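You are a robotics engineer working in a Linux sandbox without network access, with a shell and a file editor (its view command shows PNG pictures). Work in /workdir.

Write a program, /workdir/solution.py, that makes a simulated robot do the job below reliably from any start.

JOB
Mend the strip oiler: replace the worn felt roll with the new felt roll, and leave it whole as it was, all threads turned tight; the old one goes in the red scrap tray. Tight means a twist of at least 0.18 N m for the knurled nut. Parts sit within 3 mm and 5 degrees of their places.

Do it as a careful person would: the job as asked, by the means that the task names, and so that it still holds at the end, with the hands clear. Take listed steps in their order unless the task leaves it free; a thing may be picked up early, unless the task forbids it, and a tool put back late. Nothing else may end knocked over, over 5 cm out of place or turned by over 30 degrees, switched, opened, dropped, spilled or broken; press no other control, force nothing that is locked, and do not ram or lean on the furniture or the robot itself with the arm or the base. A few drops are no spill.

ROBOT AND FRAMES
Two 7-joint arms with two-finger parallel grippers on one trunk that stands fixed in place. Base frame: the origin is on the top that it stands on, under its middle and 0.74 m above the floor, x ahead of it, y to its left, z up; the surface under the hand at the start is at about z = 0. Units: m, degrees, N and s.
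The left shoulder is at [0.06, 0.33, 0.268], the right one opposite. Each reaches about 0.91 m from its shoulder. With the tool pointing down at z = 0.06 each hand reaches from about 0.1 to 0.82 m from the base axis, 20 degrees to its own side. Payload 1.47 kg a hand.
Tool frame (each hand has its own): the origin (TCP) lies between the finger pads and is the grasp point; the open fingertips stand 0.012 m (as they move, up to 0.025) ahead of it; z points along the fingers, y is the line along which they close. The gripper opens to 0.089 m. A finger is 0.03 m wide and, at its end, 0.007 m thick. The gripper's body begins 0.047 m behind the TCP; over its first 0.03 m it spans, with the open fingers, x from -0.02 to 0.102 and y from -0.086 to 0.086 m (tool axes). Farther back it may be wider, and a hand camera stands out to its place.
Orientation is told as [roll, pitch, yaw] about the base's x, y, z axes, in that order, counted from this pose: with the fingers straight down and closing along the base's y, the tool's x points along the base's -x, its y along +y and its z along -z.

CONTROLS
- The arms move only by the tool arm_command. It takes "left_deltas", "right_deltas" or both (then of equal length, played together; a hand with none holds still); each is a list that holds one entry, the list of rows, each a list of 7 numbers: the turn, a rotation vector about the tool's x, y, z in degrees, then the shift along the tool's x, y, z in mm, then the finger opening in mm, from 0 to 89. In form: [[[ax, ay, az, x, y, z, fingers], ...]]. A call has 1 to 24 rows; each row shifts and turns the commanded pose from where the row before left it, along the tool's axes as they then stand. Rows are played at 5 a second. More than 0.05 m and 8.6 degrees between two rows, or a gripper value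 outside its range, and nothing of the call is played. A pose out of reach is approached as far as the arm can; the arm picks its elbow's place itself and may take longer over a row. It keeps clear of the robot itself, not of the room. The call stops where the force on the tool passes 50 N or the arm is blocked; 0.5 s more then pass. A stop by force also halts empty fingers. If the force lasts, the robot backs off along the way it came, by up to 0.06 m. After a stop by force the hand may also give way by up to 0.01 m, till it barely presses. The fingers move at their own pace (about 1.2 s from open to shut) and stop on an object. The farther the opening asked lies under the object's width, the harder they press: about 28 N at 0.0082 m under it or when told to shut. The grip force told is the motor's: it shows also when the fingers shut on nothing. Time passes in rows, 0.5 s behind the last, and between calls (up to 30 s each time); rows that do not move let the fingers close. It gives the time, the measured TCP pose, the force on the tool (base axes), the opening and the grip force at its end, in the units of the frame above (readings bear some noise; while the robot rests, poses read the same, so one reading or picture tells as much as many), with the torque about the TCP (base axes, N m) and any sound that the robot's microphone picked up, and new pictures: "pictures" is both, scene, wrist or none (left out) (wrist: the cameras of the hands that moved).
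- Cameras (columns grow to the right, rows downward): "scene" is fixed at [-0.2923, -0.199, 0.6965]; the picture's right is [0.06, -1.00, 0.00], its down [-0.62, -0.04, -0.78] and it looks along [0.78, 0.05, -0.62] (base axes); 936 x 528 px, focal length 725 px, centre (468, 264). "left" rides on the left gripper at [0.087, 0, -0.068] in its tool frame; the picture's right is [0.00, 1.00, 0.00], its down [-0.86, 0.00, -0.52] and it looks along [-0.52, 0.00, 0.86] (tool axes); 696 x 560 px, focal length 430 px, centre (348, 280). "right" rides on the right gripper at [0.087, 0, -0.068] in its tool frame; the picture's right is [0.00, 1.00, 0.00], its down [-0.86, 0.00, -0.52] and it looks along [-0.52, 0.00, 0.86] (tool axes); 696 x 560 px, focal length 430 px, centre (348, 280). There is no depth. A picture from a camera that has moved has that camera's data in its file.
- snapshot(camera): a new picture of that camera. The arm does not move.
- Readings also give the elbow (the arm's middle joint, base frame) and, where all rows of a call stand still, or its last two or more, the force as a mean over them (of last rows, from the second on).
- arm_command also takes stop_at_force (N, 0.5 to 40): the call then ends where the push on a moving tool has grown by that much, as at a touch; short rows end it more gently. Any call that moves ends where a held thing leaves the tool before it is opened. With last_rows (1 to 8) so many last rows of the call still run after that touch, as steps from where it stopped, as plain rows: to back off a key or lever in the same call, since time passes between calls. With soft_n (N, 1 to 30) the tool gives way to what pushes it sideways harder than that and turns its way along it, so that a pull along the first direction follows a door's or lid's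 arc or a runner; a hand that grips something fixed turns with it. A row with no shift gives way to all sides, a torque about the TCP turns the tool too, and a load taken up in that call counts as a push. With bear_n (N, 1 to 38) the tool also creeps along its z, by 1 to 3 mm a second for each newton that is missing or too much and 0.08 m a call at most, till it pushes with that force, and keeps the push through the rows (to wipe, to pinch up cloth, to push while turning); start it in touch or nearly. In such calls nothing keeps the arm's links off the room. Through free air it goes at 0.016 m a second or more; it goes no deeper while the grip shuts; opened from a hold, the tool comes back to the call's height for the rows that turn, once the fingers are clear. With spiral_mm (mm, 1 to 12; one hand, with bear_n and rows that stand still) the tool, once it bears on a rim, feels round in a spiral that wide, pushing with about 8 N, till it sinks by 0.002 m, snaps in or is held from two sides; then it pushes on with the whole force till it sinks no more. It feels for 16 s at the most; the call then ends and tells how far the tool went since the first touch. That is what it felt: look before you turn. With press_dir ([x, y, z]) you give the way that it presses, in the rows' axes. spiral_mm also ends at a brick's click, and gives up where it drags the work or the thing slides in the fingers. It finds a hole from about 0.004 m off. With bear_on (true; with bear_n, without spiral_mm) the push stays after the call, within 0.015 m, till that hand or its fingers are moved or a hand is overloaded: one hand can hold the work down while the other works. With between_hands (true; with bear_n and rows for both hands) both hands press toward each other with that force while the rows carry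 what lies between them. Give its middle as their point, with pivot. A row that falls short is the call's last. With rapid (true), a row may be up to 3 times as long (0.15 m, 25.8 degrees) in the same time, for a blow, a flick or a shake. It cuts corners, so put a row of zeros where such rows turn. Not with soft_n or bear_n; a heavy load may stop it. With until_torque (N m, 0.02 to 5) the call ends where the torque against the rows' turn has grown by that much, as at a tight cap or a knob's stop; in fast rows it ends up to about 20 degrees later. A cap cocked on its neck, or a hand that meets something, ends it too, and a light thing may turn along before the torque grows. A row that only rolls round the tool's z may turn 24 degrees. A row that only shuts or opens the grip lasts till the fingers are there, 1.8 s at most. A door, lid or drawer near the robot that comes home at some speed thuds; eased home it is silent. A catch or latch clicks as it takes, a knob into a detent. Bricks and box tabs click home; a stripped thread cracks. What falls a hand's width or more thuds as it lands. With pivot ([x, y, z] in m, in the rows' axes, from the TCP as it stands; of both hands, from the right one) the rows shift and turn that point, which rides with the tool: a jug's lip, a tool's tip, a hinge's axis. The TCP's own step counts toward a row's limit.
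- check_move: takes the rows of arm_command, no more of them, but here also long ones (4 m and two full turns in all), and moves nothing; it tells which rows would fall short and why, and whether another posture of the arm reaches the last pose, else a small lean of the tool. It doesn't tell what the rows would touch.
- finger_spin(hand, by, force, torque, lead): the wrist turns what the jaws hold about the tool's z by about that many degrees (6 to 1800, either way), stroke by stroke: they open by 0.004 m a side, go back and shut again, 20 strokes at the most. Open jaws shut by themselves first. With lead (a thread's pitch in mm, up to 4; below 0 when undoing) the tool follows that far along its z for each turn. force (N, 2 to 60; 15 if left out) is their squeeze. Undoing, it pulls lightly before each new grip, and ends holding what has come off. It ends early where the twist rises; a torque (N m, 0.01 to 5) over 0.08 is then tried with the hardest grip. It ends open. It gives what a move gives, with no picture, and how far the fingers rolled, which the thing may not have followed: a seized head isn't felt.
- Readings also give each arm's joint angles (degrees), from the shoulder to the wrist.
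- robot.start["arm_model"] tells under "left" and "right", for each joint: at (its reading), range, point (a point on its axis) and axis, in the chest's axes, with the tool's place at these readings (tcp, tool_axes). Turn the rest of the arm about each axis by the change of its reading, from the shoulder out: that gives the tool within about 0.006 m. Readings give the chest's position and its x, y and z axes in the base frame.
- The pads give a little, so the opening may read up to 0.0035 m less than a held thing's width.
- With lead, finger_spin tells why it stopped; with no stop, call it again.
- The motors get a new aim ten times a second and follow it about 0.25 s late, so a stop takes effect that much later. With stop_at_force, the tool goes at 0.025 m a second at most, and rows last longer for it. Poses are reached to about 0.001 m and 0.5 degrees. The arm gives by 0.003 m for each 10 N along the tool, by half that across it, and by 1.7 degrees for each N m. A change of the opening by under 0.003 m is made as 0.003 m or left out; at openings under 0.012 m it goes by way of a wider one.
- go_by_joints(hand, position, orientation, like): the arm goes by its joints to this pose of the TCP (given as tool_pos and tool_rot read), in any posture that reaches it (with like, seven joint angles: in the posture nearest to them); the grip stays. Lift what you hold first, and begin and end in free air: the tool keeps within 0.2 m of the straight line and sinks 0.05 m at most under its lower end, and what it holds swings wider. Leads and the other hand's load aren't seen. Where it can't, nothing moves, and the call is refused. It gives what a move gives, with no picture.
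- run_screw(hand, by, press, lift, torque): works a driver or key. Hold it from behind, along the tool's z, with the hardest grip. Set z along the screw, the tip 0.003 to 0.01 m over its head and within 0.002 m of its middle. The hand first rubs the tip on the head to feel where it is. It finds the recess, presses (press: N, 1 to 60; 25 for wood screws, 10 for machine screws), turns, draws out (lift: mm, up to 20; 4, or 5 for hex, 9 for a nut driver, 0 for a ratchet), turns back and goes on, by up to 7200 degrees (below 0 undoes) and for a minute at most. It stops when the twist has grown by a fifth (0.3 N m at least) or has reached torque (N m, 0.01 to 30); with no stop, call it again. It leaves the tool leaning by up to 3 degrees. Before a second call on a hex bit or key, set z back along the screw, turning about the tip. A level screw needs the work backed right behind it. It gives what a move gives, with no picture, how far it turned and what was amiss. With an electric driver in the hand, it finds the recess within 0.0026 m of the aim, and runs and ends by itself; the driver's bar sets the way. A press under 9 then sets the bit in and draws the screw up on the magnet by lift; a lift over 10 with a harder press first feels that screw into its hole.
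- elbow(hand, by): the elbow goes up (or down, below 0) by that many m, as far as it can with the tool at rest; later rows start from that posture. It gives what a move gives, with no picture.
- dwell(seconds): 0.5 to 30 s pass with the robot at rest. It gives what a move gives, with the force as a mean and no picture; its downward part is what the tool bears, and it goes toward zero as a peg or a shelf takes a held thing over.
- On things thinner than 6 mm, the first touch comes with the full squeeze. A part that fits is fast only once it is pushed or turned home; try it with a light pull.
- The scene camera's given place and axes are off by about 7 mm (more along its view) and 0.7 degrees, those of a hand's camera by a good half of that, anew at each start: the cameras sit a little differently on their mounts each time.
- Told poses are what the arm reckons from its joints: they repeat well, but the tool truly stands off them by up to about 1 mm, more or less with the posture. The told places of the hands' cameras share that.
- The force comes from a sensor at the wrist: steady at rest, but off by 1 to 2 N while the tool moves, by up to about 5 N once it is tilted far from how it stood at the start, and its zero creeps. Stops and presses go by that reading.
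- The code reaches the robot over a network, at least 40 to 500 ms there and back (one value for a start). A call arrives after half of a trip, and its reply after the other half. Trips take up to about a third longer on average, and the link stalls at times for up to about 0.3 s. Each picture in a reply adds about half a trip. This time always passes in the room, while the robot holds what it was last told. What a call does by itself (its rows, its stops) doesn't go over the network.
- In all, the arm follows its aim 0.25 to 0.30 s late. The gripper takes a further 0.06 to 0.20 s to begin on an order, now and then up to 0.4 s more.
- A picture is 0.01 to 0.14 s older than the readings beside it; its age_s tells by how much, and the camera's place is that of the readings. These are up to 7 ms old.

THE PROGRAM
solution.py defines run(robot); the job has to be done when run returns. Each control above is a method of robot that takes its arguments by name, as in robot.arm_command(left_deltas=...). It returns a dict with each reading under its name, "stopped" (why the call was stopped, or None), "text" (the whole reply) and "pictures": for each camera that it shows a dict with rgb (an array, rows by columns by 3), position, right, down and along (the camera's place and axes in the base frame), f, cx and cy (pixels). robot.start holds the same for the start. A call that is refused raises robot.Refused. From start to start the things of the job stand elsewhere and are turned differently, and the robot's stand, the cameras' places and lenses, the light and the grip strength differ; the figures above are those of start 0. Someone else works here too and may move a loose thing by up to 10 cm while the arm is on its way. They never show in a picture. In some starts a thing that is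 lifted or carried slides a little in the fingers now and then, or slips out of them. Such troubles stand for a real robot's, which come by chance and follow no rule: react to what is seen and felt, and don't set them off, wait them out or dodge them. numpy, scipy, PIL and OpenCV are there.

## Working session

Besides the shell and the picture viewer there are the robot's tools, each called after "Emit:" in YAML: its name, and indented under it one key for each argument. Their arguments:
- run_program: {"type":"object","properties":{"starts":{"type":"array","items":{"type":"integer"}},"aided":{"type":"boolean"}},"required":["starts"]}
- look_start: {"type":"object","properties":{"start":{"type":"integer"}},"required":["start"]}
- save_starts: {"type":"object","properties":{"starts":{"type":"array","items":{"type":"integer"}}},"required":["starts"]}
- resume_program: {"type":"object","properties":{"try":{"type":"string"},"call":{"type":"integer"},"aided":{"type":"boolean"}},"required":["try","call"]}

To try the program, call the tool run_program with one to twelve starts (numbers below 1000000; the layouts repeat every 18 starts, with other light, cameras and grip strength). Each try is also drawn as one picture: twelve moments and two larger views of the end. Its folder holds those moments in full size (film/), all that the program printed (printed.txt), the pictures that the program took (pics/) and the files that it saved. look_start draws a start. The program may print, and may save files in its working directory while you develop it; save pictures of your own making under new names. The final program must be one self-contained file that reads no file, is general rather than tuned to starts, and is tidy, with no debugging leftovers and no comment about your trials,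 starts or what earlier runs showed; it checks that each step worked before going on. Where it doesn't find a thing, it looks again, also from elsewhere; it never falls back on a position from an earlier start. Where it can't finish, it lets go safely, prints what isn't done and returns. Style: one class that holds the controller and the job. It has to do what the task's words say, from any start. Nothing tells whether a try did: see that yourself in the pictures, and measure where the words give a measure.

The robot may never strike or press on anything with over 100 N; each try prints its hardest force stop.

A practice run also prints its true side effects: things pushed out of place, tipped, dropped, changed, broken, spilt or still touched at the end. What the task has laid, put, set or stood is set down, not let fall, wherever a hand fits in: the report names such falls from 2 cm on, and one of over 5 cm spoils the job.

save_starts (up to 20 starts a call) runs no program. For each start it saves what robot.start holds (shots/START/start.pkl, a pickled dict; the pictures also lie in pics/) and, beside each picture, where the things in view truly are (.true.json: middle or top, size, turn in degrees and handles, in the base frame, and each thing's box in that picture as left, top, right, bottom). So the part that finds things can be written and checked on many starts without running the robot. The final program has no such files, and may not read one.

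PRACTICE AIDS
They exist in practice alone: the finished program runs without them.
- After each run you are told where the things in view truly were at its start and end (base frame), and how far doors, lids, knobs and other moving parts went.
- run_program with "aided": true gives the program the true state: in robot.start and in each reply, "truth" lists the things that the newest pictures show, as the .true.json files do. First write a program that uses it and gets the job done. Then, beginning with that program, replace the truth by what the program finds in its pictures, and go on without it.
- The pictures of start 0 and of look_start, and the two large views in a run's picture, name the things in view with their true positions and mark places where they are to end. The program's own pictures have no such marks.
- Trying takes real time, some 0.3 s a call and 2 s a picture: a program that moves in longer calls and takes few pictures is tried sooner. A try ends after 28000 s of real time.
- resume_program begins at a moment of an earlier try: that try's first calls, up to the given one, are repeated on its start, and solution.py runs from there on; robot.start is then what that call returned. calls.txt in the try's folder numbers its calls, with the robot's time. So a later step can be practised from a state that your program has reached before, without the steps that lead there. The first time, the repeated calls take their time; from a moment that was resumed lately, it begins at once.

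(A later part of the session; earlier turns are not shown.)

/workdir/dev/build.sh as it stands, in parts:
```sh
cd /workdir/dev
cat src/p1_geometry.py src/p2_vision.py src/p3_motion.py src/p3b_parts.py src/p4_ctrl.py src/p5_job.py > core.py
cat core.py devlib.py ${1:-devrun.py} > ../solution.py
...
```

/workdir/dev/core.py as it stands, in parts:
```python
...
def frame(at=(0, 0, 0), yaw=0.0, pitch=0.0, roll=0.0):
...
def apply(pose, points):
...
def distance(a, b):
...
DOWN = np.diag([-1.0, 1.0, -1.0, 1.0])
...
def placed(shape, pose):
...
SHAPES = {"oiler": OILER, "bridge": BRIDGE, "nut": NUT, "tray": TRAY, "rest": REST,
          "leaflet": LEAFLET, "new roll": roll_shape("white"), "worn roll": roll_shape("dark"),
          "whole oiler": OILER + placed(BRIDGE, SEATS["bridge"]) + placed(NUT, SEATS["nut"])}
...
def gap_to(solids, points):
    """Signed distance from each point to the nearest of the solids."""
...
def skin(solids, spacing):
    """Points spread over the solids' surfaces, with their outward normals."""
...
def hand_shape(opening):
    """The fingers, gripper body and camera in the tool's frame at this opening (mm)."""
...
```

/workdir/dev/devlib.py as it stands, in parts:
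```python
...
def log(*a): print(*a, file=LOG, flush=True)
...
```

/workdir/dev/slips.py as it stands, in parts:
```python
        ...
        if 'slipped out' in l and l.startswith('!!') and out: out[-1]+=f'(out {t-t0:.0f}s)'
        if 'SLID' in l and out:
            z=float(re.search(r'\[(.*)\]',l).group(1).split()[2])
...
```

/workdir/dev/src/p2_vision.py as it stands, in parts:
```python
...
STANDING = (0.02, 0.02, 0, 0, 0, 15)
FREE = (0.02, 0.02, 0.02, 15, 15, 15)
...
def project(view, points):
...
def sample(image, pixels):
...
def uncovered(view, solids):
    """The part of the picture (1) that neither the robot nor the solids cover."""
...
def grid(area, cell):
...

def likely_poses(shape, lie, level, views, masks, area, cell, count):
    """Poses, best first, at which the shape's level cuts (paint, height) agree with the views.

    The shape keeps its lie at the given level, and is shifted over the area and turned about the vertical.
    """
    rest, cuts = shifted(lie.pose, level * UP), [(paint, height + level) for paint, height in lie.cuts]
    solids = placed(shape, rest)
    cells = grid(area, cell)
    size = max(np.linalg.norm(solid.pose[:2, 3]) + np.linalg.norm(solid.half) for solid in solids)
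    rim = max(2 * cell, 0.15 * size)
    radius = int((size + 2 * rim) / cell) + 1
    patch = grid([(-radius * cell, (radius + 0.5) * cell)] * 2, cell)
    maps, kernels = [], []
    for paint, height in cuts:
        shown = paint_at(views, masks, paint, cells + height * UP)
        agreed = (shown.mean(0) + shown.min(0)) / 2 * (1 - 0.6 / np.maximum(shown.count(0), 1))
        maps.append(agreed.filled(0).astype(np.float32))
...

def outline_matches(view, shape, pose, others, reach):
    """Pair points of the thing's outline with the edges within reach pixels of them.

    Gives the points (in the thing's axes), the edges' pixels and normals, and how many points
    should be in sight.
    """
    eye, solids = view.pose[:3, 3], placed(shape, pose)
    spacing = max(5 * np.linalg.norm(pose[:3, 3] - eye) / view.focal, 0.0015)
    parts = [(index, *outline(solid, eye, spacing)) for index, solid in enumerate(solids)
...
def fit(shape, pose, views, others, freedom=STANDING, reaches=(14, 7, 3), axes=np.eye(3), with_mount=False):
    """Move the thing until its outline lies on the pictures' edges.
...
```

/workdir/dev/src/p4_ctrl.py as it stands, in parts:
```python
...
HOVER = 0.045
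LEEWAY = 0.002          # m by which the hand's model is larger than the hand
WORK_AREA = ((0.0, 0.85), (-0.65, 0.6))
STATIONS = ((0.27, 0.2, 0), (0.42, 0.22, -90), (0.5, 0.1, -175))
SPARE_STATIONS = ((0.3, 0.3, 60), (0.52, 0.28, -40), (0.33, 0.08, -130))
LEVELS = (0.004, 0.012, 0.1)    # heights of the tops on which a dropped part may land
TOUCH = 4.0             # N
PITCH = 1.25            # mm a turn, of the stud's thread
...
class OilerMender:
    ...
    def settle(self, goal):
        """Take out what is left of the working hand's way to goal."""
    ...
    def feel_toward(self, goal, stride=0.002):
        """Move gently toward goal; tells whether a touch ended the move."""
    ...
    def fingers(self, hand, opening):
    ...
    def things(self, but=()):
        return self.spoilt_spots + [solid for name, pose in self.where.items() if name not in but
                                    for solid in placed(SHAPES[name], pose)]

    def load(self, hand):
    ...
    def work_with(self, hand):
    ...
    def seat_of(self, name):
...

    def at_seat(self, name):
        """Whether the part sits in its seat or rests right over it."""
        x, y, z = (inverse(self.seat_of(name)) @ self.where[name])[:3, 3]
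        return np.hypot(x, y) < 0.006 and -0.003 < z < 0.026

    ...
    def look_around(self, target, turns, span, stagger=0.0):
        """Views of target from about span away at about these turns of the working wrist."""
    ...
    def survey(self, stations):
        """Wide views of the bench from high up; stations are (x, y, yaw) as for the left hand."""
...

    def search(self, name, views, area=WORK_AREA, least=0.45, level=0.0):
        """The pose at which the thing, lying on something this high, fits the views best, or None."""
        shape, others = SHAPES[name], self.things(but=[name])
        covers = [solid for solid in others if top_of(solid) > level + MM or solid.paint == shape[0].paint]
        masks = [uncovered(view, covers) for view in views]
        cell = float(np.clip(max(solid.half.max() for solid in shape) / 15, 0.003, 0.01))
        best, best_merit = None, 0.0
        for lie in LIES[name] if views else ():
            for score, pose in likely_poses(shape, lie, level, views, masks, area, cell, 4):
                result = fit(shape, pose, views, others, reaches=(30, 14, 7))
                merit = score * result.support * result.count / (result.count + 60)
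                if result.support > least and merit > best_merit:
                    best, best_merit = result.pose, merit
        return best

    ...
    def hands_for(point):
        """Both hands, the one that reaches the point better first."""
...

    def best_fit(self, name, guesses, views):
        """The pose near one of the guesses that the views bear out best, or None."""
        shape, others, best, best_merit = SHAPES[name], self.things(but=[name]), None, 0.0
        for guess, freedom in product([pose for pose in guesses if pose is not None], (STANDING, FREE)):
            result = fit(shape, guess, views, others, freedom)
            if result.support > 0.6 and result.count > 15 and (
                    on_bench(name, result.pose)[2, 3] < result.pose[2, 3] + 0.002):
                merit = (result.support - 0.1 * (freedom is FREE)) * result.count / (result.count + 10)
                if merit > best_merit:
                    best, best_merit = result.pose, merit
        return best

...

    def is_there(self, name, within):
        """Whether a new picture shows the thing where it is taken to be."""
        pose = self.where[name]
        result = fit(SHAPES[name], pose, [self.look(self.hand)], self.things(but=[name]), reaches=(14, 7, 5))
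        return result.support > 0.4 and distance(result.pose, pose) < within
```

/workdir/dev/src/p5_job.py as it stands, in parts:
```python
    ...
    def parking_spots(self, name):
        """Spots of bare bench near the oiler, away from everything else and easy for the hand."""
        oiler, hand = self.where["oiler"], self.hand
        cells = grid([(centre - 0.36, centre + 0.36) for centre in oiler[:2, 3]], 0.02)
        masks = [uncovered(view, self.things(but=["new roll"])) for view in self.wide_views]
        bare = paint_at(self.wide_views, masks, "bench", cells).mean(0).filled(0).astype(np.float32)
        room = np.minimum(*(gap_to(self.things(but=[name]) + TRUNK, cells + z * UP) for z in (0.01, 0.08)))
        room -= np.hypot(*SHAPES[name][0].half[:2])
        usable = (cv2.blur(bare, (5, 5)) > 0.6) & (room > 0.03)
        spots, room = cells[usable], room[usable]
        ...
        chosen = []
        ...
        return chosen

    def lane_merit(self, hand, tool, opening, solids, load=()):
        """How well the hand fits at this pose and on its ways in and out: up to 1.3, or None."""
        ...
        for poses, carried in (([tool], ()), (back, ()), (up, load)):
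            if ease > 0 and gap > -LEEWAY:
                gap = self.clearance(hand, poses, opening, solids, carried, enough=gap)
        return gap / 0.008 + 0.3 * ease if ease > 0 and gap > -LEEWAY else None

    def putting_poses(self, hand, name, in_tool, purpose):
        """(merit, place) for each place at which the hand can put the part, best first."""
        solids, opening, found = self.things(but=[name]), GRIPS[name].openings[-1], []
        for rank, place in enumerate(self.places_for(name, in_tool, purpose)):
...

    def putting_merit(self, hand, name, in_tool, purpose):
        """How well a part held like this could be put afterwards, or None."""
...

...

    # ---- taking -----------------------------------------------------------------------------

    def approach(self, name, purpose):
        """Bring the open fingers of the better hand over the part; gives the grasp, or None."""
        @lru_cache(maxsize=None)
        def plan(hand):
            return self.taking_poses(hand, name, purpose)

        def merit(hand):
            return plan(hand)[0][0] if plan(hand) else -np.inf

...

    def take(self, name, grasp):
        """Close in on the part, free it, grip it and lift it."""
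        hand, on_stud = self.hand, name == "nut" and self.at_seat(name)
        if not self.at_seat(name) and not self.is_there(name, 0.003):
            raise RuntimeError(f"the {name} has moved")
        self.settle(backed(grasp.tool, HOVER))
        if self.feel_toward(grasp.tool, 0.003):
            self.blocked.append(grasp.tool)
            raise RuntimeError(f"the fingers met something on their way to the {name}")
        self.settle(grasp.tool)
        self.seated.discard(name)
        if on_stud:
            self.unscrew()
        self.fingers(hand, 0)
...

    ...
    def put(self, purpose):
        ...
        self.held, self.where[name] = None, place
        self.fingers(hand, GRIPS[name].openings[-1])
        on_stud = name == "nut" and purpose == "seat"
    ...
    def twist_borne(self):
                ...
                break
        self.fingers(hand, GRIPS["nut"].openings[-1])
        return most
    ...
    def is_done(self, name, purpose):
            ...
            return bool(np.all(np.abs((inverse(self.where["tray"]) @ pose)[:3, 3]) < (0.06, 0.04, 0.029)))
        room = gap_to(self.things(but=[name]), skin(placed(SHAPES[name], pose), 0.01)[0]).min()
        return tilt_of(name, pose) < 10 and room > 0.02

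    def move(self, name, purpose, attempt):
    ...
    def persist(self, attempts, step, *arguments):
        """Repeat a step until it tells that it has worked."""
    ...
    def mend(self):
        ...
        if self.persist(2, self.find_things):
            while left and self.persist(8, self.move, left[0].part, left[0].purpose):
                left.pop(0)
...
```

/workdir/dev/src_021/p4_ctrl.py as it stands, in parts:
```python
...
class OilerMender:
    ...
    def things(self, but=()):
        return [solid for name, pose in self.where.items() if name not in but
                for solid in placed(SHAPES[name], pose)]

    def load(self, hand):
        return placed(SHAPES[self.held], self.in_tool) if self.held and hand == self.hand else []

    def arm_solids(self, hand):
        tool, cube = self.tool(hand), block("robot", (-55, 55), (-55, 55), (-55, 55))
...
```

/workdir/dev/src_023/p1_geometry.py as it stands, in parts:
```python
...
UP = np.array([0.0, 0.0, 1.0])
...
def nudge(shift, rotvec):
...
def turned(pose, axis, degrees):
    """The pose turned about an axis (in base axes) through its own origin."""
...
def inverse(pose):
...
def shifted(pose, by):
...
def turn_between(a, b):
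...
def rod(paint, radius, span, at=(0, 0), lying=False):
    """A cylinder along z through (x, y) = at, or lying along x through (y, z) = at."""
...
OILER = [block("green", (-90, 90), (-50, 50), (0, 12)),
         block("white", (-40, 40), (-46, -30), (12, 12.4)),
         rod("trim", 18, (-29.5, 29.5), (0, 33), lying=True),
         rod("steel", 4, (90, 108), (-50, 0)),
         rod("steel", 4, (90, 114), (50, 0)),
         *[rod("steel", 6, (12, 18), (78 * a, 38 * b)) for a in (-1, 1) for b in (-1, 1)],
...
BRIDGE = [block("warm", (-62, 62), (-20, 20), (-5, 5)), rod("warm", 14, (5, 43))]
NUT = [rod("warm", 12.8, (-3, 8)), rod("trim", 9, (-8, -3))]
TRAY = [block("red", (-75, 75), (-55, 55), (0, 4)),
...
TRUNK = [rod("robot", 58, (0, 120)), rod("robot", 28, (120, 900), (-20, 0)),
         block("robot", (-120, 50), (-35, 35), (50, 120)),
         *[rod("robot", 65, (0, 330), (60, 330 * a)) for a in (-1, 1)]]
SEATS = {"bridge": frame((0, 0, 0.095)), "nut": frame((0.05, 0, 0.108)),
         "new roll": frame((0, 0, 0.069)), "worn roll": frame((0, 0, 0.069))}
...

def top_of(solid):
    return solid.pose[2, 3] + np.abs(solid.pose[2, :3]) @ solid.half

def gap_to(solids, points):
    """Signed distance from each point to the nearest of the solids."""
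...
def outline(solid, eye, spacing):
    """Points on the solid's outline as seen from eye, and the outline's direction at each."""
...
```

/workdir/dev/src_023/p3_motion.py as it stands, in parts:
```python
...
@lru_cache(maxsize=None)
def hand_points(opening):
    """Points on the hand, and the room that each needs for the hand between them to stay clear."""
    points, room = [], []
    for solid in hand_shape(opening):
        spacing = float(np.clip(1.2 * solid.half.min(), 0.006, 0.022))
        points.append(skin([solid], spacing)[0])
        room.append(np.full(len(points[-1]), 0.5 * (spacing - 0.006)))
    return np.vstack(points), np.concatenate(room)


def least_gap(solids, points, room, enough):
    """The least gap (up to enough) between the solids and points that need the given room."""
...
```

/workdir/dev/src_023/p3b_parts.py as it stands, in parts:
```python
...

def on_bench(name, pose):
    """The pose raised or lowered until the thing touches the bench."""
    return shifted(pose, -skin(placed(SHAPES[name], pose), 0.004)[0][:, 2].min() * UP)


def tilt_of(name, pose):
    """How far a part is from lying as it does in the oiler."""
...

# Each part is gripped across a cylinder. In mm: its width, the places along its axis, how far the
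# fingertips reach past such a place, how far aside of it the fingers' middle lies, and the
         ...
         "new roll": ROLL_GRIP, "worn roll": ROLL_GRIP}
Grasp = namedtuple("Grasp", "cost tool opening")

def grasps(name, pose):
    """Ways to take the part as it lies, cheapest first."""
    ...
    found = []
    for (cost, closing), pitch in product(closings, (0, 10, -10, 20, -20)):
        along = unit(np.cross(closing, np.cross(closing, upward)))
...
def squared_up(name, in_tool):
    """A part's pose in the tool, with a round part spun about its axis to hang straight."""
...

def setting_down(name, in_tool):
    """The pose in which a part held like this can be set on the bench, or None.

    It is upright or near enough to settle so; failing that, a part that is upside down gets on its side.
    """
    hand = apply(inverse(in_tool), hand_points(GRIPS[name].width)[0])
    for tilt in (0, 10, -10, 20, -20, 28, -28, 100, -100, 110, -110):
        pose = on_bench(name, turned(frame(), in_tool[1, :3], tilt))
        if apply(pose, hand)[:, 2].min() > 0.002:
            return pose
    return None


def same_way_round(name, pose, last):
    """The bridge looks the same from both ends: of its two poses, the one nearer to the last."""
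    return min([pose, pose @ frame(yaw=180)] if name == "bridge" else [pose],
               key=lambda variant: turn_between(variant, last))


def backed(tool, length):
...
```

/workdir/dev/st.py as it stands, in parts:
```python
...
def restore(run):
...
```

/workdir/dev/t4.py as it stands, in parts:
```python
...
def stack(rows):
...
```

View /workdir/view/v1.png

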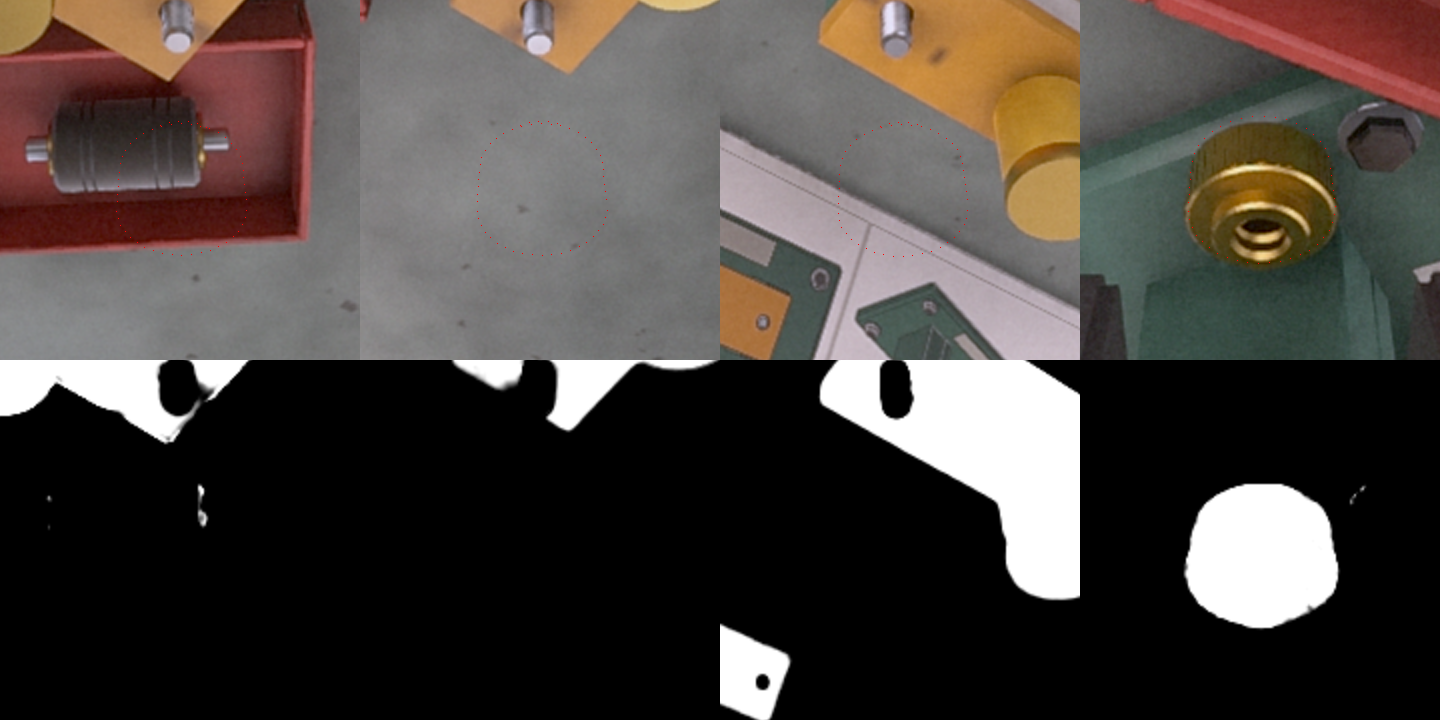

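```bash
cd /workdir/runs; sed -i "s/if 'SLID' in l and out:/if 'SLID' in l and out and '[' in l:/" ../dev/slips.py; python3 ../dev/slips.py | column -c 200; grep -h -B1 "slipped out" 0[12]*/log.txt | grep "left the tool" | sed -E "s/q \[[^]]*\]//; s/'press_dir': \[[^]]*\]//; s/M \[[^]]*\]//" | cut -c1-165
```

```text
   .51 t334.5 arm_co l n8 {'stop_at_force': 15} [0.2902, 0.0206, 0.1778] [-0.7, -0.2, -32.5] F [0.4, 0.1, 0.5]  w 0.0 13.5  stopped in row 6 (left hand): the held th
   .56 t283.3 arm_co r n24  [0.3645, -0.2497, 0.1863] [-0.3, 0.3, -86.8] F [-0.1, 0.3, -0.2]  w 0.0 16.5  stopped in row 21 (right hand): the held thing left the too
   .71 t305.4 arm_co l n11  [0.3545, 0.2282, 0.1745] [0.5, -0.3, -143.4] F [0.6, -0.1, 0.4]  w 0.0 14.6  stopped in row 8 (left hand): the held thing left the tool; 
   .137 t450.5 arm_co r n3  [0.2148, 0.1218, 0.16] [0.3, 0.2, -110.2] F [0.2, -0.5, 0.2]  w 0.0032 1.6  stopped in row 3 (right hand): the held thing left the tool; 
   .766 t1984.5 arm_co r n8 {'stop_at_force': 15} [0.429, -0.1706, 0.06] [0.0, 0.0, 178.1] F [-0.1, 0.1, -0.1]  w 0.0 13.4  stopped in row 6 (right hand): the held t
   .329 t1201.0 arm_co r n6  [0.3526, -0.2775, 0.1949] [0.4, 28.7, -44.7] F [-0.1, -0.1, 0.0]  w 0.0 11.4  stopped in row 6 (right hand): the held thing left the too
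   .356 t1245.7 arm_co r n24  [0.2547, -0.1834, 0.2804] [0.5, 5.6, 123.1] F [-0.1, -0.4, 0.1]  w 0.0 17.1  stopped in row 6 (right hand): the held thing left the too
   .198 t508.8 arm_co r n6  [0.4397, -0.0961, 0.1907] [0.1, -11.0, 177.0] F [-0.8, -0.2, 0.1]  w 0.0 22.3  stopped in row 5 (right hand): the held thing left the too
   .358 t748.7 arm_co l n8 {'stop_at_force': 15} [0.5897, 0.0595, 0.0701] [0.0, 0.2, 162.5] F [-0.1, 0.7, -0.5]  w 0.0 14.0  stopped in row 8 (left hand): the held t
   .59 t400.7 arm_co r n5  [0.4424, -0.1705, 0.192] [1.2, 0.0, -7.8] F [-0.1, 0.2, 0.6]  w 0.0 22.7  stopped in row 1 (right hand): the held thing left the tool; the
   .105 t583.5 arm_co r n24  [0.3659, -0.3238, 0.1745] [-0.2, 0.0, -160.0] F [-0.1, 0.3, 0.6]  w 0.0 15.5  stopped in row 18 (right hand): the held thing left the to
   .510 t2000.0 arm_co r n20 {'bear_n': 5, , 'soft_n': 2} [0.4455, -0.1732, 0.1521] [-0.4, 2.1, -39.7] F [-0.2, 0.0, 1.5]  w 0.0 22.5  stopped in row 11 (right hand)
   .218 t533.8 arm_co r n4  [0.344, -0.2681, 0.1812] [0.0, -0.4, 88.0] F [0.3, 0.0, -0.2]  w 0.0 20.0  stopped in row 4 (right hand): the held thing left the tool; t
   .242 t575.2 arm_co r n8 {'stop_at_force': 15} [0.2964, -0.2649, 0.0596] [-0.4, -0.1, 165.3] F [0.5, -0.2, -0.3]  w 0.0 17.2  stopped in row 6 (right hand): the he
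   .321 t698.8 arm_co r n3  [0.3508, -0.3156, 0.1598] [-0.5, 0.4, 134.7] F [0.3, 0.0, -0.4]  w 0.0 10.2  stopped in row 3 (right hand): the held thing left the tool;
   .410 t839.3 arm_co r n8 {'stop_at_force': 15} [0.3487, -0.2777, 0.0567] [0.1, 0.1, 136.1] F [-0.1, 0.3, -0.4]  w 0.0 13.8  stopped in row 5 (right hand): the held
   .218 t493.2 arm_co r n6  [0.457, -0.0789, 0.1808] [0.2, -0.2, 176.2] F [-0.7, -0.3, 0.2]  w 0.0 17.6  stopped in row 6 (right hand): the held thing left the tool;bash: column: command not found
Exception ignored on flushing sys.stdout:
BrokenPipeError: [Errno 32] Broken pipe
```

```bash
cd /workdir/runs; python3 ../dev/slips.py | sed 's/_start/:/' | paste -sd'|' | fold -w 200
```

```text
018:1 N B W N B N|018:2 N|021:2 N B W N B N|018:3 N B W N B N|021:4 N(out 8s)|023:4 N B W R B N N|018:5 N B W N B N|018:6 N|021:6 N B|023:6 N B W R B N N N N N|018:7 N B W N B N|018:8 N|018:9 N(out 2s
)|021:9 N B(out 5s) B W N B N|021:10 N B W N|023:10 N B W R B N|021:11 N B W N B N|021:12 N B W N B N|021:13 N B W|023:13 N B W R(out 4s) R B(3) N N N(out 2s)|021:14 N B W N B N|021:15 N B W N B N|023
:15 N B W R B N|021:16 N B W N B N|021:17 N B W N B N|023:18 N B W R B N N(out 6s) N(out 8s) N N N N(-2)(3)|024:18 N B(3) W R B(18) N(out 5s) N(out 2s) N N(out 5s) N N(out 2s) N N|023:19 N B W R B N N
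(4) N N(-3)|024:20 N(3) B W R B N|023:21 N B(3) W R B(3) N(8)(out 6s) N N N(out 2s) N(10) N N|024:21 N B W R B N(out 6s)|024:22 N B(4) W R B(3) N|024:23 N B W R B N|024:24 N B W R B N|024:25 N B W R B
 N|023:26 N(out 3s) N(3) B(out 7s) B W R B N N(10)(out 13s)|024:26 N B W R B N|023:27 N B W R B N|024:28 N B W R B N|024:29 N B W R B N
```

```bash
cd /workdir/dev; grep -B1 "fingers met" ../runs/024_start21/log.txt | grep arm_co | cut -c1-150; python - <<'E'
exec(open('st.py').read())
m,f=restore('024_start21')
L=open(f+'/log.txt').read().split('\n')
for l,b in zip([L[i-1] for i,l in enumerate(L) if 'fingers met' in l],m.blocked):
    p,r=[eval(x) for x in re.findall(r'\[[^]]*\]',l)[:2]]
    tool=frame(p,r[2],r[1],r[0])@DOWN
    res=[]
    for k,s in enumerate(hand_shape(38)):
        P=apply(tool,skin([s],.002)[0])
        for n in m.where:
            for j,o in enumerate(placed(SHAPES[n],m.where[n])):
                g=gap_to([o],P)
                if g.min()<.003: res.append((k,n,j,round(g.min()*1e3,1)))
    print(round(distance(tool,b)*1e3,1),res)
E
r=024_start18; n=$(grep -n ">> move nut seat 3" ../runs/$r/log.txt | cut -d: -f1); v=$(tail -n +$n ../runs/$r/log.txt | grep " view " | head -5 | tail -4| awk '{print $3}' | paste -sd' ');  python v1.py $r $v
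```

```text
   .261 t561.8 arm_co r n15 {'stop_at_force': 4.0} [0.4236, -0.0519, 0.0428] [-3.2, -9.9, -46.9] F [-1.0, -0.7, 2.0] M [0.05, -0.06, 0.01] w 0.0376 0.
   .286 t598.9 arm_co r n16 {'stop_at_force': 4.0} [0.4221, -0.0524, 0.0438] [-3.1, -10.0, -38.8] F [0.5, 0.0, 0.9] M [0.07, -0.07, 0.0] w 0.0384 0.5 
   .313 t638.4 arm_co r n15 {'stop_at_force': 4.0} [0.4262, -0.0614, 0.0442] [-2.2, -12.2, -11.5] F [-0.4, -0.2, 1.2] M [0.03, -0.04, 0.01] w 0.0376 0
   .335 t673.9 arm_co r n15 {'stop_at_force': 4.0} [0.4231, -0.0581, 0.0431] [-1.5, -2.6, -26.6] F [-0.4, -0.1, 0.6] M [-0.01, -0.05, 0.0] w 0.0376 0.
   .360 t711.2 arm_co r n15 {'stop_at_force': 4.0} [0.4265, -0.0592, 0.0455] [-1.4, -12.4, -30.0] F [-0.2, -0.1, 0.9] M [0.02, -0.03, 0.01] w 0.0376 0
5.1 [(11, 'oiler', 7, np.float64(-1.7)), (11, 'oiler', 10, np.float64(1.9))]
6.3 [(11, 'oiler', 7, np.float64(-0.6)), (11, 'tray', 4, np.float64(1.2))]
6.0 [(11, 'oiler', 7, np.float64(-0.0))]
7.8 [(0, 'oiler', 12, np.float64(2.7)), (0, 'bridge', 0, np.float64(1.7)), (11, 'oiler', 7, np.float64(0.1)), (11, 'tray', 4, np.float64(0.9))]
7.5 [(11, 'oiler', 7, np.float64(0.0)), (11, 'oiler', 10, np.float64(2.9))]
```

View /workdir/view/v1.png

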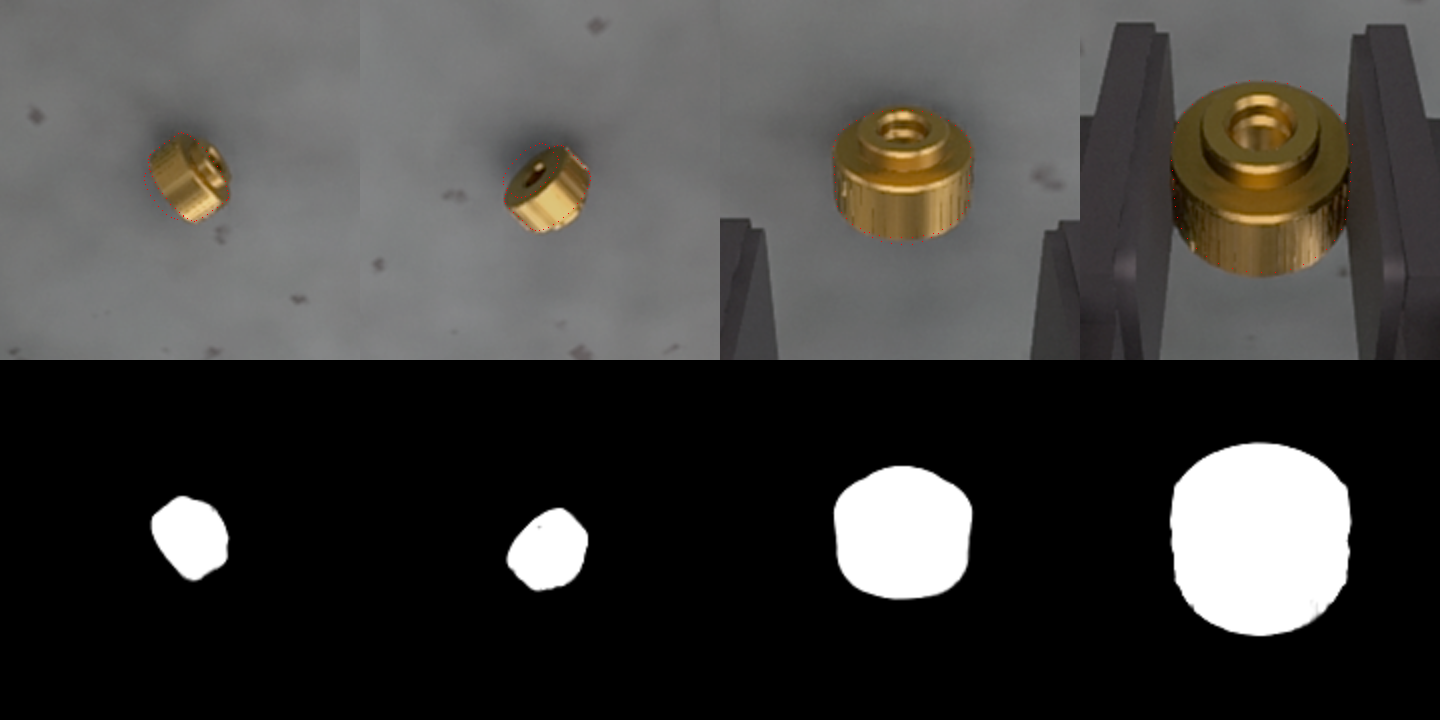

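```bash
cd /workdir/dev; cat t11.py; cat t17.py
```

```text
# offline grasp planning on true layouts
exec(open('st.py').read())
for i in map(int,sys.argv[1:]):
    r=R(); r.start=pickle.load(open(f'/workdir/shots/{i}/start.pkl','rb'))
    m=OilerMender(r); V,T=load(i); m.wide_views=V[:6]
    m.where=dict(T); m.seated={'nut','bridge','worn roll'}; m.hand=m.hands_for(apply(T['oiler'],[0,0,.08]))[0]
    print('start',i,m.hand[0],end=': ')
    for name,purpose in (('nut','bench'),('bridge','bench'),('worn roll','tray'),('new roll','seat'),('bridge','seat'),('nut','seat')):
        t0=time.time(); o=[]; P={}
        for h in HANDS:
            F=P[h]=m.taking_poses(h,name,purpose)
            o.append(f'{h[0]}{F[0][0]:.2f}' if F else h[0]+'--')
        print(name[:3],*o,f'{time.time()-t0:.0f}s',end=' ')
        h=m.hand if P[m.hand] else OTHER[m.hand]
        it=squared_up(name,inverse(P[h][0][1].tool)@m.where.pop(name)); m.seated.discard(name)
        pl=m.putting_poses(h,name,it,purpose)[0][1]; m.where[name]=pl
        if purpose=='seat': m.seated.add(name)
        print(pl[:2,3].round(2) if purpose=='bench' else '',end='| ')
    print()
exec(open('st.py').read())
for i in map(int,sys.argv[1:]):
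    r=R(); r.start=pickle.load(open(f'/workdir/shots/{i}/start.pkl','rb'))
    m=OilerMender(r); V,T=load(i); m.wide_views=V[:6]
    m.where={k:v for k,v in T.items() if k not in('nut','bridge','worn roll')}; m.hand=h=m.hands_for(apply(T['oiler'],[0,0,.08]))[0]
    o=inverse(T['oiler']); print(i,h,{k:((o@v)[:2,3].round(3),round(yaw_of(o@v))) for k,v in m.where.items()})
    F=m.taking_poses(h,'new roll','seat')
    for me,g in F[:4]:
        it=inverse(g.tool)@T['new roll']; y,lean=heading_and_lean(g.tool)
        gaps={k:[round(m.clearance(h,ps,g.opening,placed(SHAPES[k],v))*1e3,1) for ps in ([g.tool],[backed(g.tool,l) for l in (.015,.03,.045)],[shifted(g.tool,l*UP) for l in (.015,.03,.045)])] for k,v in m.where.items() if k in('oiler','leaflet')}
        print(round(me,2),round(g.cost,2),g.opening,np.degrees(lean).round(),(it[:3,3]*1e3).round(),round(ease_of(h,g.tool),2),gaps)
```

```bash
cd /workdir/dev; cp -r src src_024; cat > ed.py <<'E'
def sub(f, a, b):
    f='/workdir/dev/src/'+f
    s=open(f).read(); assert s.count(a)==1,(f,a,s.count(a)); open(f,'w').write(s.replace(a,b))
def between(f, a, b, new):
    f='/workdir/dev/src/'+f
    s=open(f).read(); assert s.count(a)==1,(f,a,s.count(a)); i=s.index(a); j=s.index(b,i+1) if b else len(s); open(f,'w').write(s[:i]+new+s[j:])
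E
python - <<'E'
from ed import *
sub('p1_geometry.py','rod("trim", 9, (-8, -3))]','rod("warm", 8, (-8, -3))]')
f='p2_vision.py'
between(f,'def likely_poses(','    cells = grid(area, cell)\n    size','''def likely_poses(shape, lie, views, masks, area, cell, count):
    """Poses, best first, at which the shape's level cuts (paint, height) agree with the views.

    The shape keeps its lie on the bench, and is shifted over the area and turned about the vertical.
    """
    rest, cuts = lie
    solids = placed(shape, rest)
''')
sub(f,'def outline_matches(','''def tumbled_poses(shape, views, others, area, count):
    """Poses in any lie and at any height, best first, at which the views show the shape's paint."""
    paint, dice = shape[0].paint, np.random.default_rng(0)
    alike = [solid for solid in others if solid.paint in (paint, "paper", "trim")]
    # The paint speaks for a place, its lack against it; what may be hidden there says nothing.
    maps = [np.maximum(view.paints[paint] * uncovered(view, alike), 0.5 - 0.5 * uncovered(view, others)) - 0.5
            for view in views]

    def agreement(points):
        return sum(sample(shown, project(view, points)) for view, shown in zip(views, maps))

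    layers = np.stack([grid(area, 0.005) + height * UP for height in np.arange(0.005, 0.14, 0.005)])
    filled = np.stack([cv2.blur(agreement(layer), (5, 5)) for layer in layers])
    places = layers.reshape(-1, 3)[np.argsort(-filled.ravel())[:400:10]]
    turns = Rotation.from_quat(dice.normal(size=(len(places), 4))).as_matrix()
    points, each = dice.choice(skin(shape, 0.004)[0], 120), np.arange(len(places))
    for spread in np.geomspace(1, 0.04, 16):
        steps = spread * dice.normal(size=(len(places), 30, 6)) * np.linspace(0, 1, 30)[:, None]
        spins = Rotation.from_rotvec(steps[..., 3:].reshape(-1, 3)).as_matrix().reshape(-1, 30, 3, 3)
        turns, places = spins @ turns[:, None], places[:, None] + 0.02 * steps[..., :3]
        moved = points @ np.swapaxes(turns, -1, -2) + places[:, :, None]
        scores = agreement(moved.reshape(-1, *points.shape)).mean(1).reshape(-1, 30)
        turns, places = turns[each, scores.argmax(1)], places[each, scores.argmax(1)]
    return [nudge(places[k], Rotation.from_matrix(turns[k]).as_rotvec()) for k in np.argsort(-scores.max(1))[:count]]


def outline_matches(''')
f='p3_motion.py'
between(f,'def hand_points(','def least_gap','''def hand_points(opening):
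    """Points on the hand, and the room that each needs for the hand between them to stay clear."""
    points, room = [], []
    for solid in hand_shape(opening):
        spacing = float(np.clip(1.2 * solid.half.min(), 0.0045, 0.022))
        points.append(skin([solid], spacing)[0])
        room.append(np.full(len(points[-1]), max(0.5 * (spacing - 0.01), 0)))
    return np.vstack(points), np.concatenate(room)


''')
f='p3b_parts.py'
between(f,'# Each part is gripped','Grasp = namedtuple','''# Each part is gripped across a cylinder. In mm: its width, the opening that lets it go, the places
# along its axis, how far the fingertips reach past such a place, how far aside of it the fingers'
# middle lies, and the openings to come at it with; the first of each is preferred.
Grip = namedtuple("Grip", "axis width release places depths asides openings")
ROLL_GRIP = Grip(0, 36, 44, (0, 8, -8, 14, -14), (10, 6), (0,), (52, 44))
GRIPS = {"nut": Grip(2, 26, 38, (2,), (6, 3, 0), (0, 9, -9), (38, 31)),
         "bridge": Grip(2, 28, 38, (25, 32), (14, 7), (0,), (46, 38)),
         "new roll": ROLL_GRIP, "worn roll": ROLL_GRIP}
''')
sub(f,'product(closings, (0, 10, -10, 20, -20)):','product(closings, (0, 10, -10, 20, -20, 32, -32, 45, -45)):')
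between(f,'def setting_down(','def same_way_round','''def setting_down(name, in_tool):
    """The pose in which a part held like this can be set on the bench, or None.

    It is upright or near enough to settle so; failing that, on its side; failing that, upside down.
    """
    hand = apply(inverse(in_tool), hand_points(GRIPS[name].width)[0])
    for tilt, side in product((0, 10, 20, 28, 100, 110, 180, 165), (1, -1)):
        pose = on_bench(name, turned(frame(), in_tool[1, :3], side * tilt))
        if apply(pose, hand)[:, 2].min() > 0.002:
            return pose
    return None


def look_alikes(name, pose):
    """The pose and, for the nut, the one upside down that has nearly the same outline."""
    return [pose, pose @ frame((0, 0, 0.005), roll=180)] if name == "nut" else [pose]


''')
sub(f,'''    return shifted(pose, -skin(placed(SHAPES[name], pose), 0.004)[0][:, 2].min() * UP)
''','''    return shifted(pose, -apply(pose, surface_of(name))[:, 2].min() * UP)
''')
sub(f,'def on_bench(','''@lru_cache(maxsize=None)
def surface_of(name):
    return skin(SHAPES[name], 0.004)[0]


def on_bench(''')
f='p4_ctrl.py'
sub(f,'''LEEWAY = 0.002          # m by which the hand's model is larger than the hand
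''','')
sub(f,'''LEVELS = (0.004, 0.012, 0.1)    # heights of the tops on which a dropped part may land
''','')
sub(f,'''        return self.spoilt_spots + [solid for name, pose in self.where.items() if name not in but
                                    for solid in placed(SHAPES[name], pose)]
''','''        return [solid for name, pose in self.where.items() if name not in but
                for solid in placed(SHAPES[name], pose)]

    def room_round(self, name, pose):
        """The gap between the part at this pose and the other things."""
        return float(gap_to(self.things(but=[name]), apply(pose, surface_of(name))).min())
''')
sub(f,'''    def at_seat(self, name):
        """Whether the part sits in its seat or rests right over it."""
        x, y, z = (inverse(self.seat_of(name)) @ self.where[name])[:3, 3]
''','''    def at_seat(self, name, pose):
        """Whether a part at this pose sits in its seat or rests right over it."""
        x, y, z = (inverse(self.seat_of(name)) @ pose)[:3, 3]
''')
between(f,'    def search(self','        cell = float','''    def search(self, name, views, area=WORK_AREA, least=0.45):
        """The pose on the bench at which the thing fits the views best, or None."""
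        shape, others = SHAPES[name], self.things(but=[name])
        masks = [uncovered(view, others) for view in views]
''')
sub(f,'likely_poses(shape, lie, level, views','likely_poses(shape, lie, views')
between(f,'    def best_fit(','    def is_there','''    def at_rest(self, name, pose):
        """Whether a thing at this pose lies on something, neither sunk into it nor afloat."""
        gap = min(self.room_round(name, pose), pose[2, 3] - on_bench(name, pose)[2, 3])
        return abs(gap) < 0.0025 or name in SEATS and self.at_seat(name, pose) and tilt_of(name, pose) < 30

    def fits_from(self, name, guesses, views):
        """(merit, pose) for the poses near the guesses that the views bear out."""
        shape, others, found = SHAPES[name], self.things(but=[name]), []
        for guess, freedom in product(guesses, (STANDING, FREE)):
            for variant in look_alikes(name, guess):
                result = fit(shape, variant, views, others, freedom)
                if result.support > 0.6 and result.count > 15:
                    doubt = 0.1 * (freedom is FREE) + 0.15 * (not self.at_rest(name, result.pose))
                    found.append(((result.support - doubt) * result.count / (result.count + 10), result.pose))
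        return found

    def recognise(self, name, views, area):
        """A loose thing's pose: as it was, on the bench, over its seat or tumbled anyhow; or None."""
        if not views:
            return None
        guesses = [pose for pose in (self.where[name], self.search(name, views, area)) if pose is not None]
        if name in SEATS:
            guesses += [shifted(self.seat_of(name), rise * UP) for rise in (0, 0.008, 0.016, 0.024)]
        found = [(0.0, None), *self.fits_from(name, guesses, views)]
        if name in SEATS and max(merit for merit, _ in found) < 0.68:
            tumbled = tumbled_poses(SHAPES[name], views, self.things(but=[name]), area, 6)
            found += self.fits_from(name, tumbled, views)
        return max(found, key=lambda pair: pair[0])[1]

    def locate(self, name):
        """Look closely for a loose thing where it was last known to be, then everywhere."""
        last, surveys = self.where[name], [STATIONS, SPARE_STATIONS]
        for turns in [(90, 180, 270), *[(50, 135, 225, 310)] * 4]:
            at = self.where[name][:3, 3] * [1, 1, 0] + 0.02 * UP
            on_oiler = gap_to(placed(OILER, self.where["oiler"]), at) < 0.02
            views = self.look_around(at + 0.04 * on_oiler * UP, turns, 0.26)
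            pose = self.recognise(name, views, [(mid - 0.18, mid + 0.18) for mid in at[:2]])
            if pose is not None:
                self.where[name] = same_way_round(name, pose, last)
                if np.linalg.norm(pose[:2, 3] - at[:2]) < 0.03:
                    return
            elif surveys:
                hand, pose = self.hand, self.recognise(name, self.survey(surveys.pop(0)), WORK_AREA)
                if pose is not None:
                    self.where[name] = pose
                    hand = hand if self.held else self.hands_for(pose[:3, 3])[0]
                self.work_with(hand)
            else:
                break
        raise RuntimeError(f"the {name} is not to be seen")

''')
between('p1_geometry.py','def top_of(','def gap_to','')
f='p5_job.py'
sub(f,'''        room = np.minimum(*(gap_to(self.things(but=[name]) + TRUNK, cells + z * UP) for z in (0.01, 0.08)))
''','''        solids = self.things(but=[name]) + self.spoilt_spots + TRUNK
        room = np.minimum(*(gap_to(solids, cells + z * UP) for z in (0.01, 0.08)))
''')
sub(f,'''            if ease > 0 and gap > -LEEWAY:
''','''            if min(ease, gap) > 0:
''')
sub(f,'if ease > 0 and gap > -LEEWAY else None','if min(ease, gap) > 0 else None')
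sub(f,'self.things(but=[name]), GRIPS[name].openings[-1], []','self.things(but=[name]), GRIPS[name].release, []')
between(f,'    def putting_merit(','    # ---- taking ---','''    def putting_cost(self, hand, name, in_tool, purpose):
        """How awkward a part held like this would be to put, or None if it could not be."""
        if purpose != "bench":
            puts = self.putting_poses(hand, name, in_tool, purpose)
            return max(0.0, 1 - puts[0][0]) if puts else None
        lie = setting_down(name, in_tool)
        if lie is None:
            return None
        rights_it = tilt_of(name, lie) < max(30, tilt_of(name, self.where[name]) - 45)
        return min(tilt_of(name, lie), 40) / 60 if rights_it else 2.5

    def taking_poses(self, hand, name, purpose):
        """(merit, grasp) for the best ways to take the part that also let the hand put it."""
        pose, solids, found = self.where[name], self.things(but=[name]), []
        for grasp in grasps(name, pose):
            if len(found) >= 5 and found[4][0] > 1.2 - grasp.cost:
                break
            if any(distance(grasp.tool, tool) < 0.005 and turn_between(grasp.tool, tool) < 6 for tool in self.blocked):
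                continue
            in_tool = inverse(grasp.tool) @ pose
            load = placed(SHAPES[name], in_tool)
            merit = self.lane_merit(hand, grasp.tool, grasp.opening, solids, () if self.at_seat(name, pose) else load)
            if merit is None or len(found) >= 5 and found[4][0] > merit - grasp.cost:
                continue
            cost = self.putting_cost(hand, name, squared_up(name, in_tool), purpose)
            if cost is not None and gap_to(load, hand_points(grasp.opening)[0]).min() > 0.001:
                found = sorted([*found, (merit - cost - grasp.cost, grasp)], key=lambda pair: -pair[0])
        return found

''')
sub(f,'''        hand, on_stud = self.hand, name == "nut" and self.at_seat(name)
        if not self.at_seat(name) and not self.is_there(name, 0.003):
            raise RuntimeError(f"the {name} has moved")
        self.settle(backed(grasp.tool, HOVER))
        if self.feel_toward(grasp.tool, 0.003):
            self.blocked.append(grasp.tool)
            raise RuntimeError(f"the fingers met something on their way to the {name}")
        self.settle(grasp.tool)
        self.seated.discard(name)
        if on_stud:
''','''        hand, at_seat = self.hand, self.at_seat(name, self.where[name])
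        if not at_seat and not self.is_there(name, 0.003):
            raise RuntimeError(f"the {name} has moved")
        self.settle(backed(grasp.tool, HOVER))
        if not self.feel_toward(grasp.tool, 0.003):
            self.settle(grasp.tool)
        elif distance(self.tool(hand), grasp.tool) > 0.004:
            self.blocked.append(grasp.tool)
            raise RuntimeError(f"the fingers met something on their way to the {name}")
        self.seated.discard(name)
        if at_seat and name == "nut":
''')
sub(f,'self.fingers(hand, GRIPS[name].openings[-1])','self.fingers(hand, GRIPS[name].release)')
sub(f,'self.fingers(hand, GRIPS["nut"].openings[-1])','self.fingers(hand, GRIPS["nut"].release)')
sub(f,'''        room = gap_to(self.things(but=[name]), skin(placed(SHAPES[name], pose), 0.01)[0]).min()
        return tilt_of(name, pose) < 10 and room > 0.02
''','''        return tilt_of(name, pose) < 10 and self.room_round(name, pose) > 0.02
''')
sub(f,'self.persist(8, self.move','self.persist(16, self.move')
E
sh build.sh; (python t11.py 0 1 2 3 4 5 6 7 8 > o1.txt 2>&1 & python t11.py 9 10 11 12 13 14 15 16 17 > o2.txt 2>&1; wait); cat o1.txt o2.txt | sed -E 's/\[[^]]*\]//g' | cut -c1-200
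```

```text
start 0 r: nut r1.15 l1.15 1s | bri r1.30 l1.30 0s | wor r1.30 l0.89 10s | new r1.18 l1.30 1s | bri r1.30 l-0.06 1s | nut r1.30 l1.11 1s | 
start 1 l: nut r1.15 l1.15 1s | bri r1.25 l1.30 0s | wor r1.28 l1.30 2s | new r0.04 l0.05 12s | bri r-0.11 l1.30 1s | nut r1.13 l1.30 1s | 
start 2 l: nut r1.15 l1.15 1s | bri r1.24 l1.30 0s | wor r1.28 l1.30 2s | new r0.93 l1.05 2s | bri r1.24 l1.30 0s | nut r0.12 l1.30 3s | 
start 3 r: nut r1.15 l1.15 1s | bri r1.30 l1.21 0s | wor r1.30 l1.24 2s | new r0.31 l0.17 14s | bri r1.30 l1.30 0s | nut r1.30 l1.30 1s | 
start 4 r: nut r1.15 l1.10 1s | bri r1.30 l1.30 0s | wor r1.28 l0.89 10s | new r1.30 l1.22 1s | bri r1.30 l-- 1s | nut r1.30 l0.63 2s | 
start 5 r: nut r1.15 l1.00 1s | bri r1.30 l1.29 0s | wor r1.30 l-0.21 27s | new r1.30 l1.30 1s | bri r1.30 l-- 1s | nut r1.30 l0.17 3s | 
start 6 r: nut r1.15 l1.15 1s | bri r1.30 l1.30 0s | wor r1.30 l1.02 3s | new r0.99 l1.21 1s | bri r1.30 l-- 1s | nut r1.30 l1.24 1s | 
start 7 r: nut r1.15 l1.04 1s | bri r1.30 l1.30 0s | wor r1.30 l-0.45 28s | new r0.91 l0.98 6s | bri r1.30 l-- 2s | nut r1.30 l1.08 1s | 
start 8 r: nut r1.15 l1.00 1s | bri r1.30 l1.29 0s | wor r1.30 l0.88 11s | new r1.30 l1.30 0s | bri r1.30 l-- 3s | nut r1.30 l1.19 1s | 
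start 9 l: nut r1.15 l1.15 1s | bri r1.30 l1.30 0s | wor r1.19 l1.30 1s | new r0.87 l0.82 10s | bri r0.69 l1.30 1s | nut r1.30 l1.30 1s | 
start 10 r: nut r1.15 l1.15 1s | bri r1.30 l1.30 0s | wor r1.30 l1.30 2s | new r1.10 l1.30 1s | bri r1.29 l1.30 0s | nut r1.30 l1.30 1s | 
start 11 r: nut r1.15 l1.12 1s | bri r1.30 l1.30 0s | wor r1.30 l0.86 11s | new r1.22 l1.30 1s | bri r1.30 l-- 1s | nut r1.30 l0.65 3s | 
start 12 r: nut r1.15 l1.15 1s | bri r1.30 l1.30 0s | wor r1.30 l0.85 7s | new r0.96 l0.79 4s | bri r1.30 l-- 1s | nut r1.30 l1.03 1s | 
start 13 r: nut r1.15 l1.15 1s | bri r1.30 l1.30 0s | wor r1.30 l1.30 2s | new r1.30 l1.22 1s | bri r1.30 l-- 1s | nut r1.30 l1.21 1s | 
start 14 r: nut r1.15 l1.15 1s | bri r1.30 l1.30 0s | wor r1.30 l1.03 2s | new r1.11 l1.30 1s | bri r1.30 l-0.41 2s | nut r1.30 l1.30 1s | 
start 15 l: nut r1.15 l1.15 1s | bri r1.19 l1.30 0s | wor r1.22 l1.30 2s | new r0.03 l0.08 11s | bri r-- l1.30 1s | nut r0.61 l1.30 2s | 
start 16 r: nut r1.15 l1.09 1s | bri r1.30 l1.30 0s | wor r1.30 l-0.33 25s | new r1.06 l1.11 2s | bri r1.30 l-- 1s | nut r1.30 l0.67 2s | 
start 17 r: nut r1.15 l0.95 1s | bri r1.30 l1.24 0s | wor r1.30 l0.24 15s | new r0.73 l0.72 10s | bri r1.30 l-- 1s | nut r1.30 l0.15 3s | 
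```

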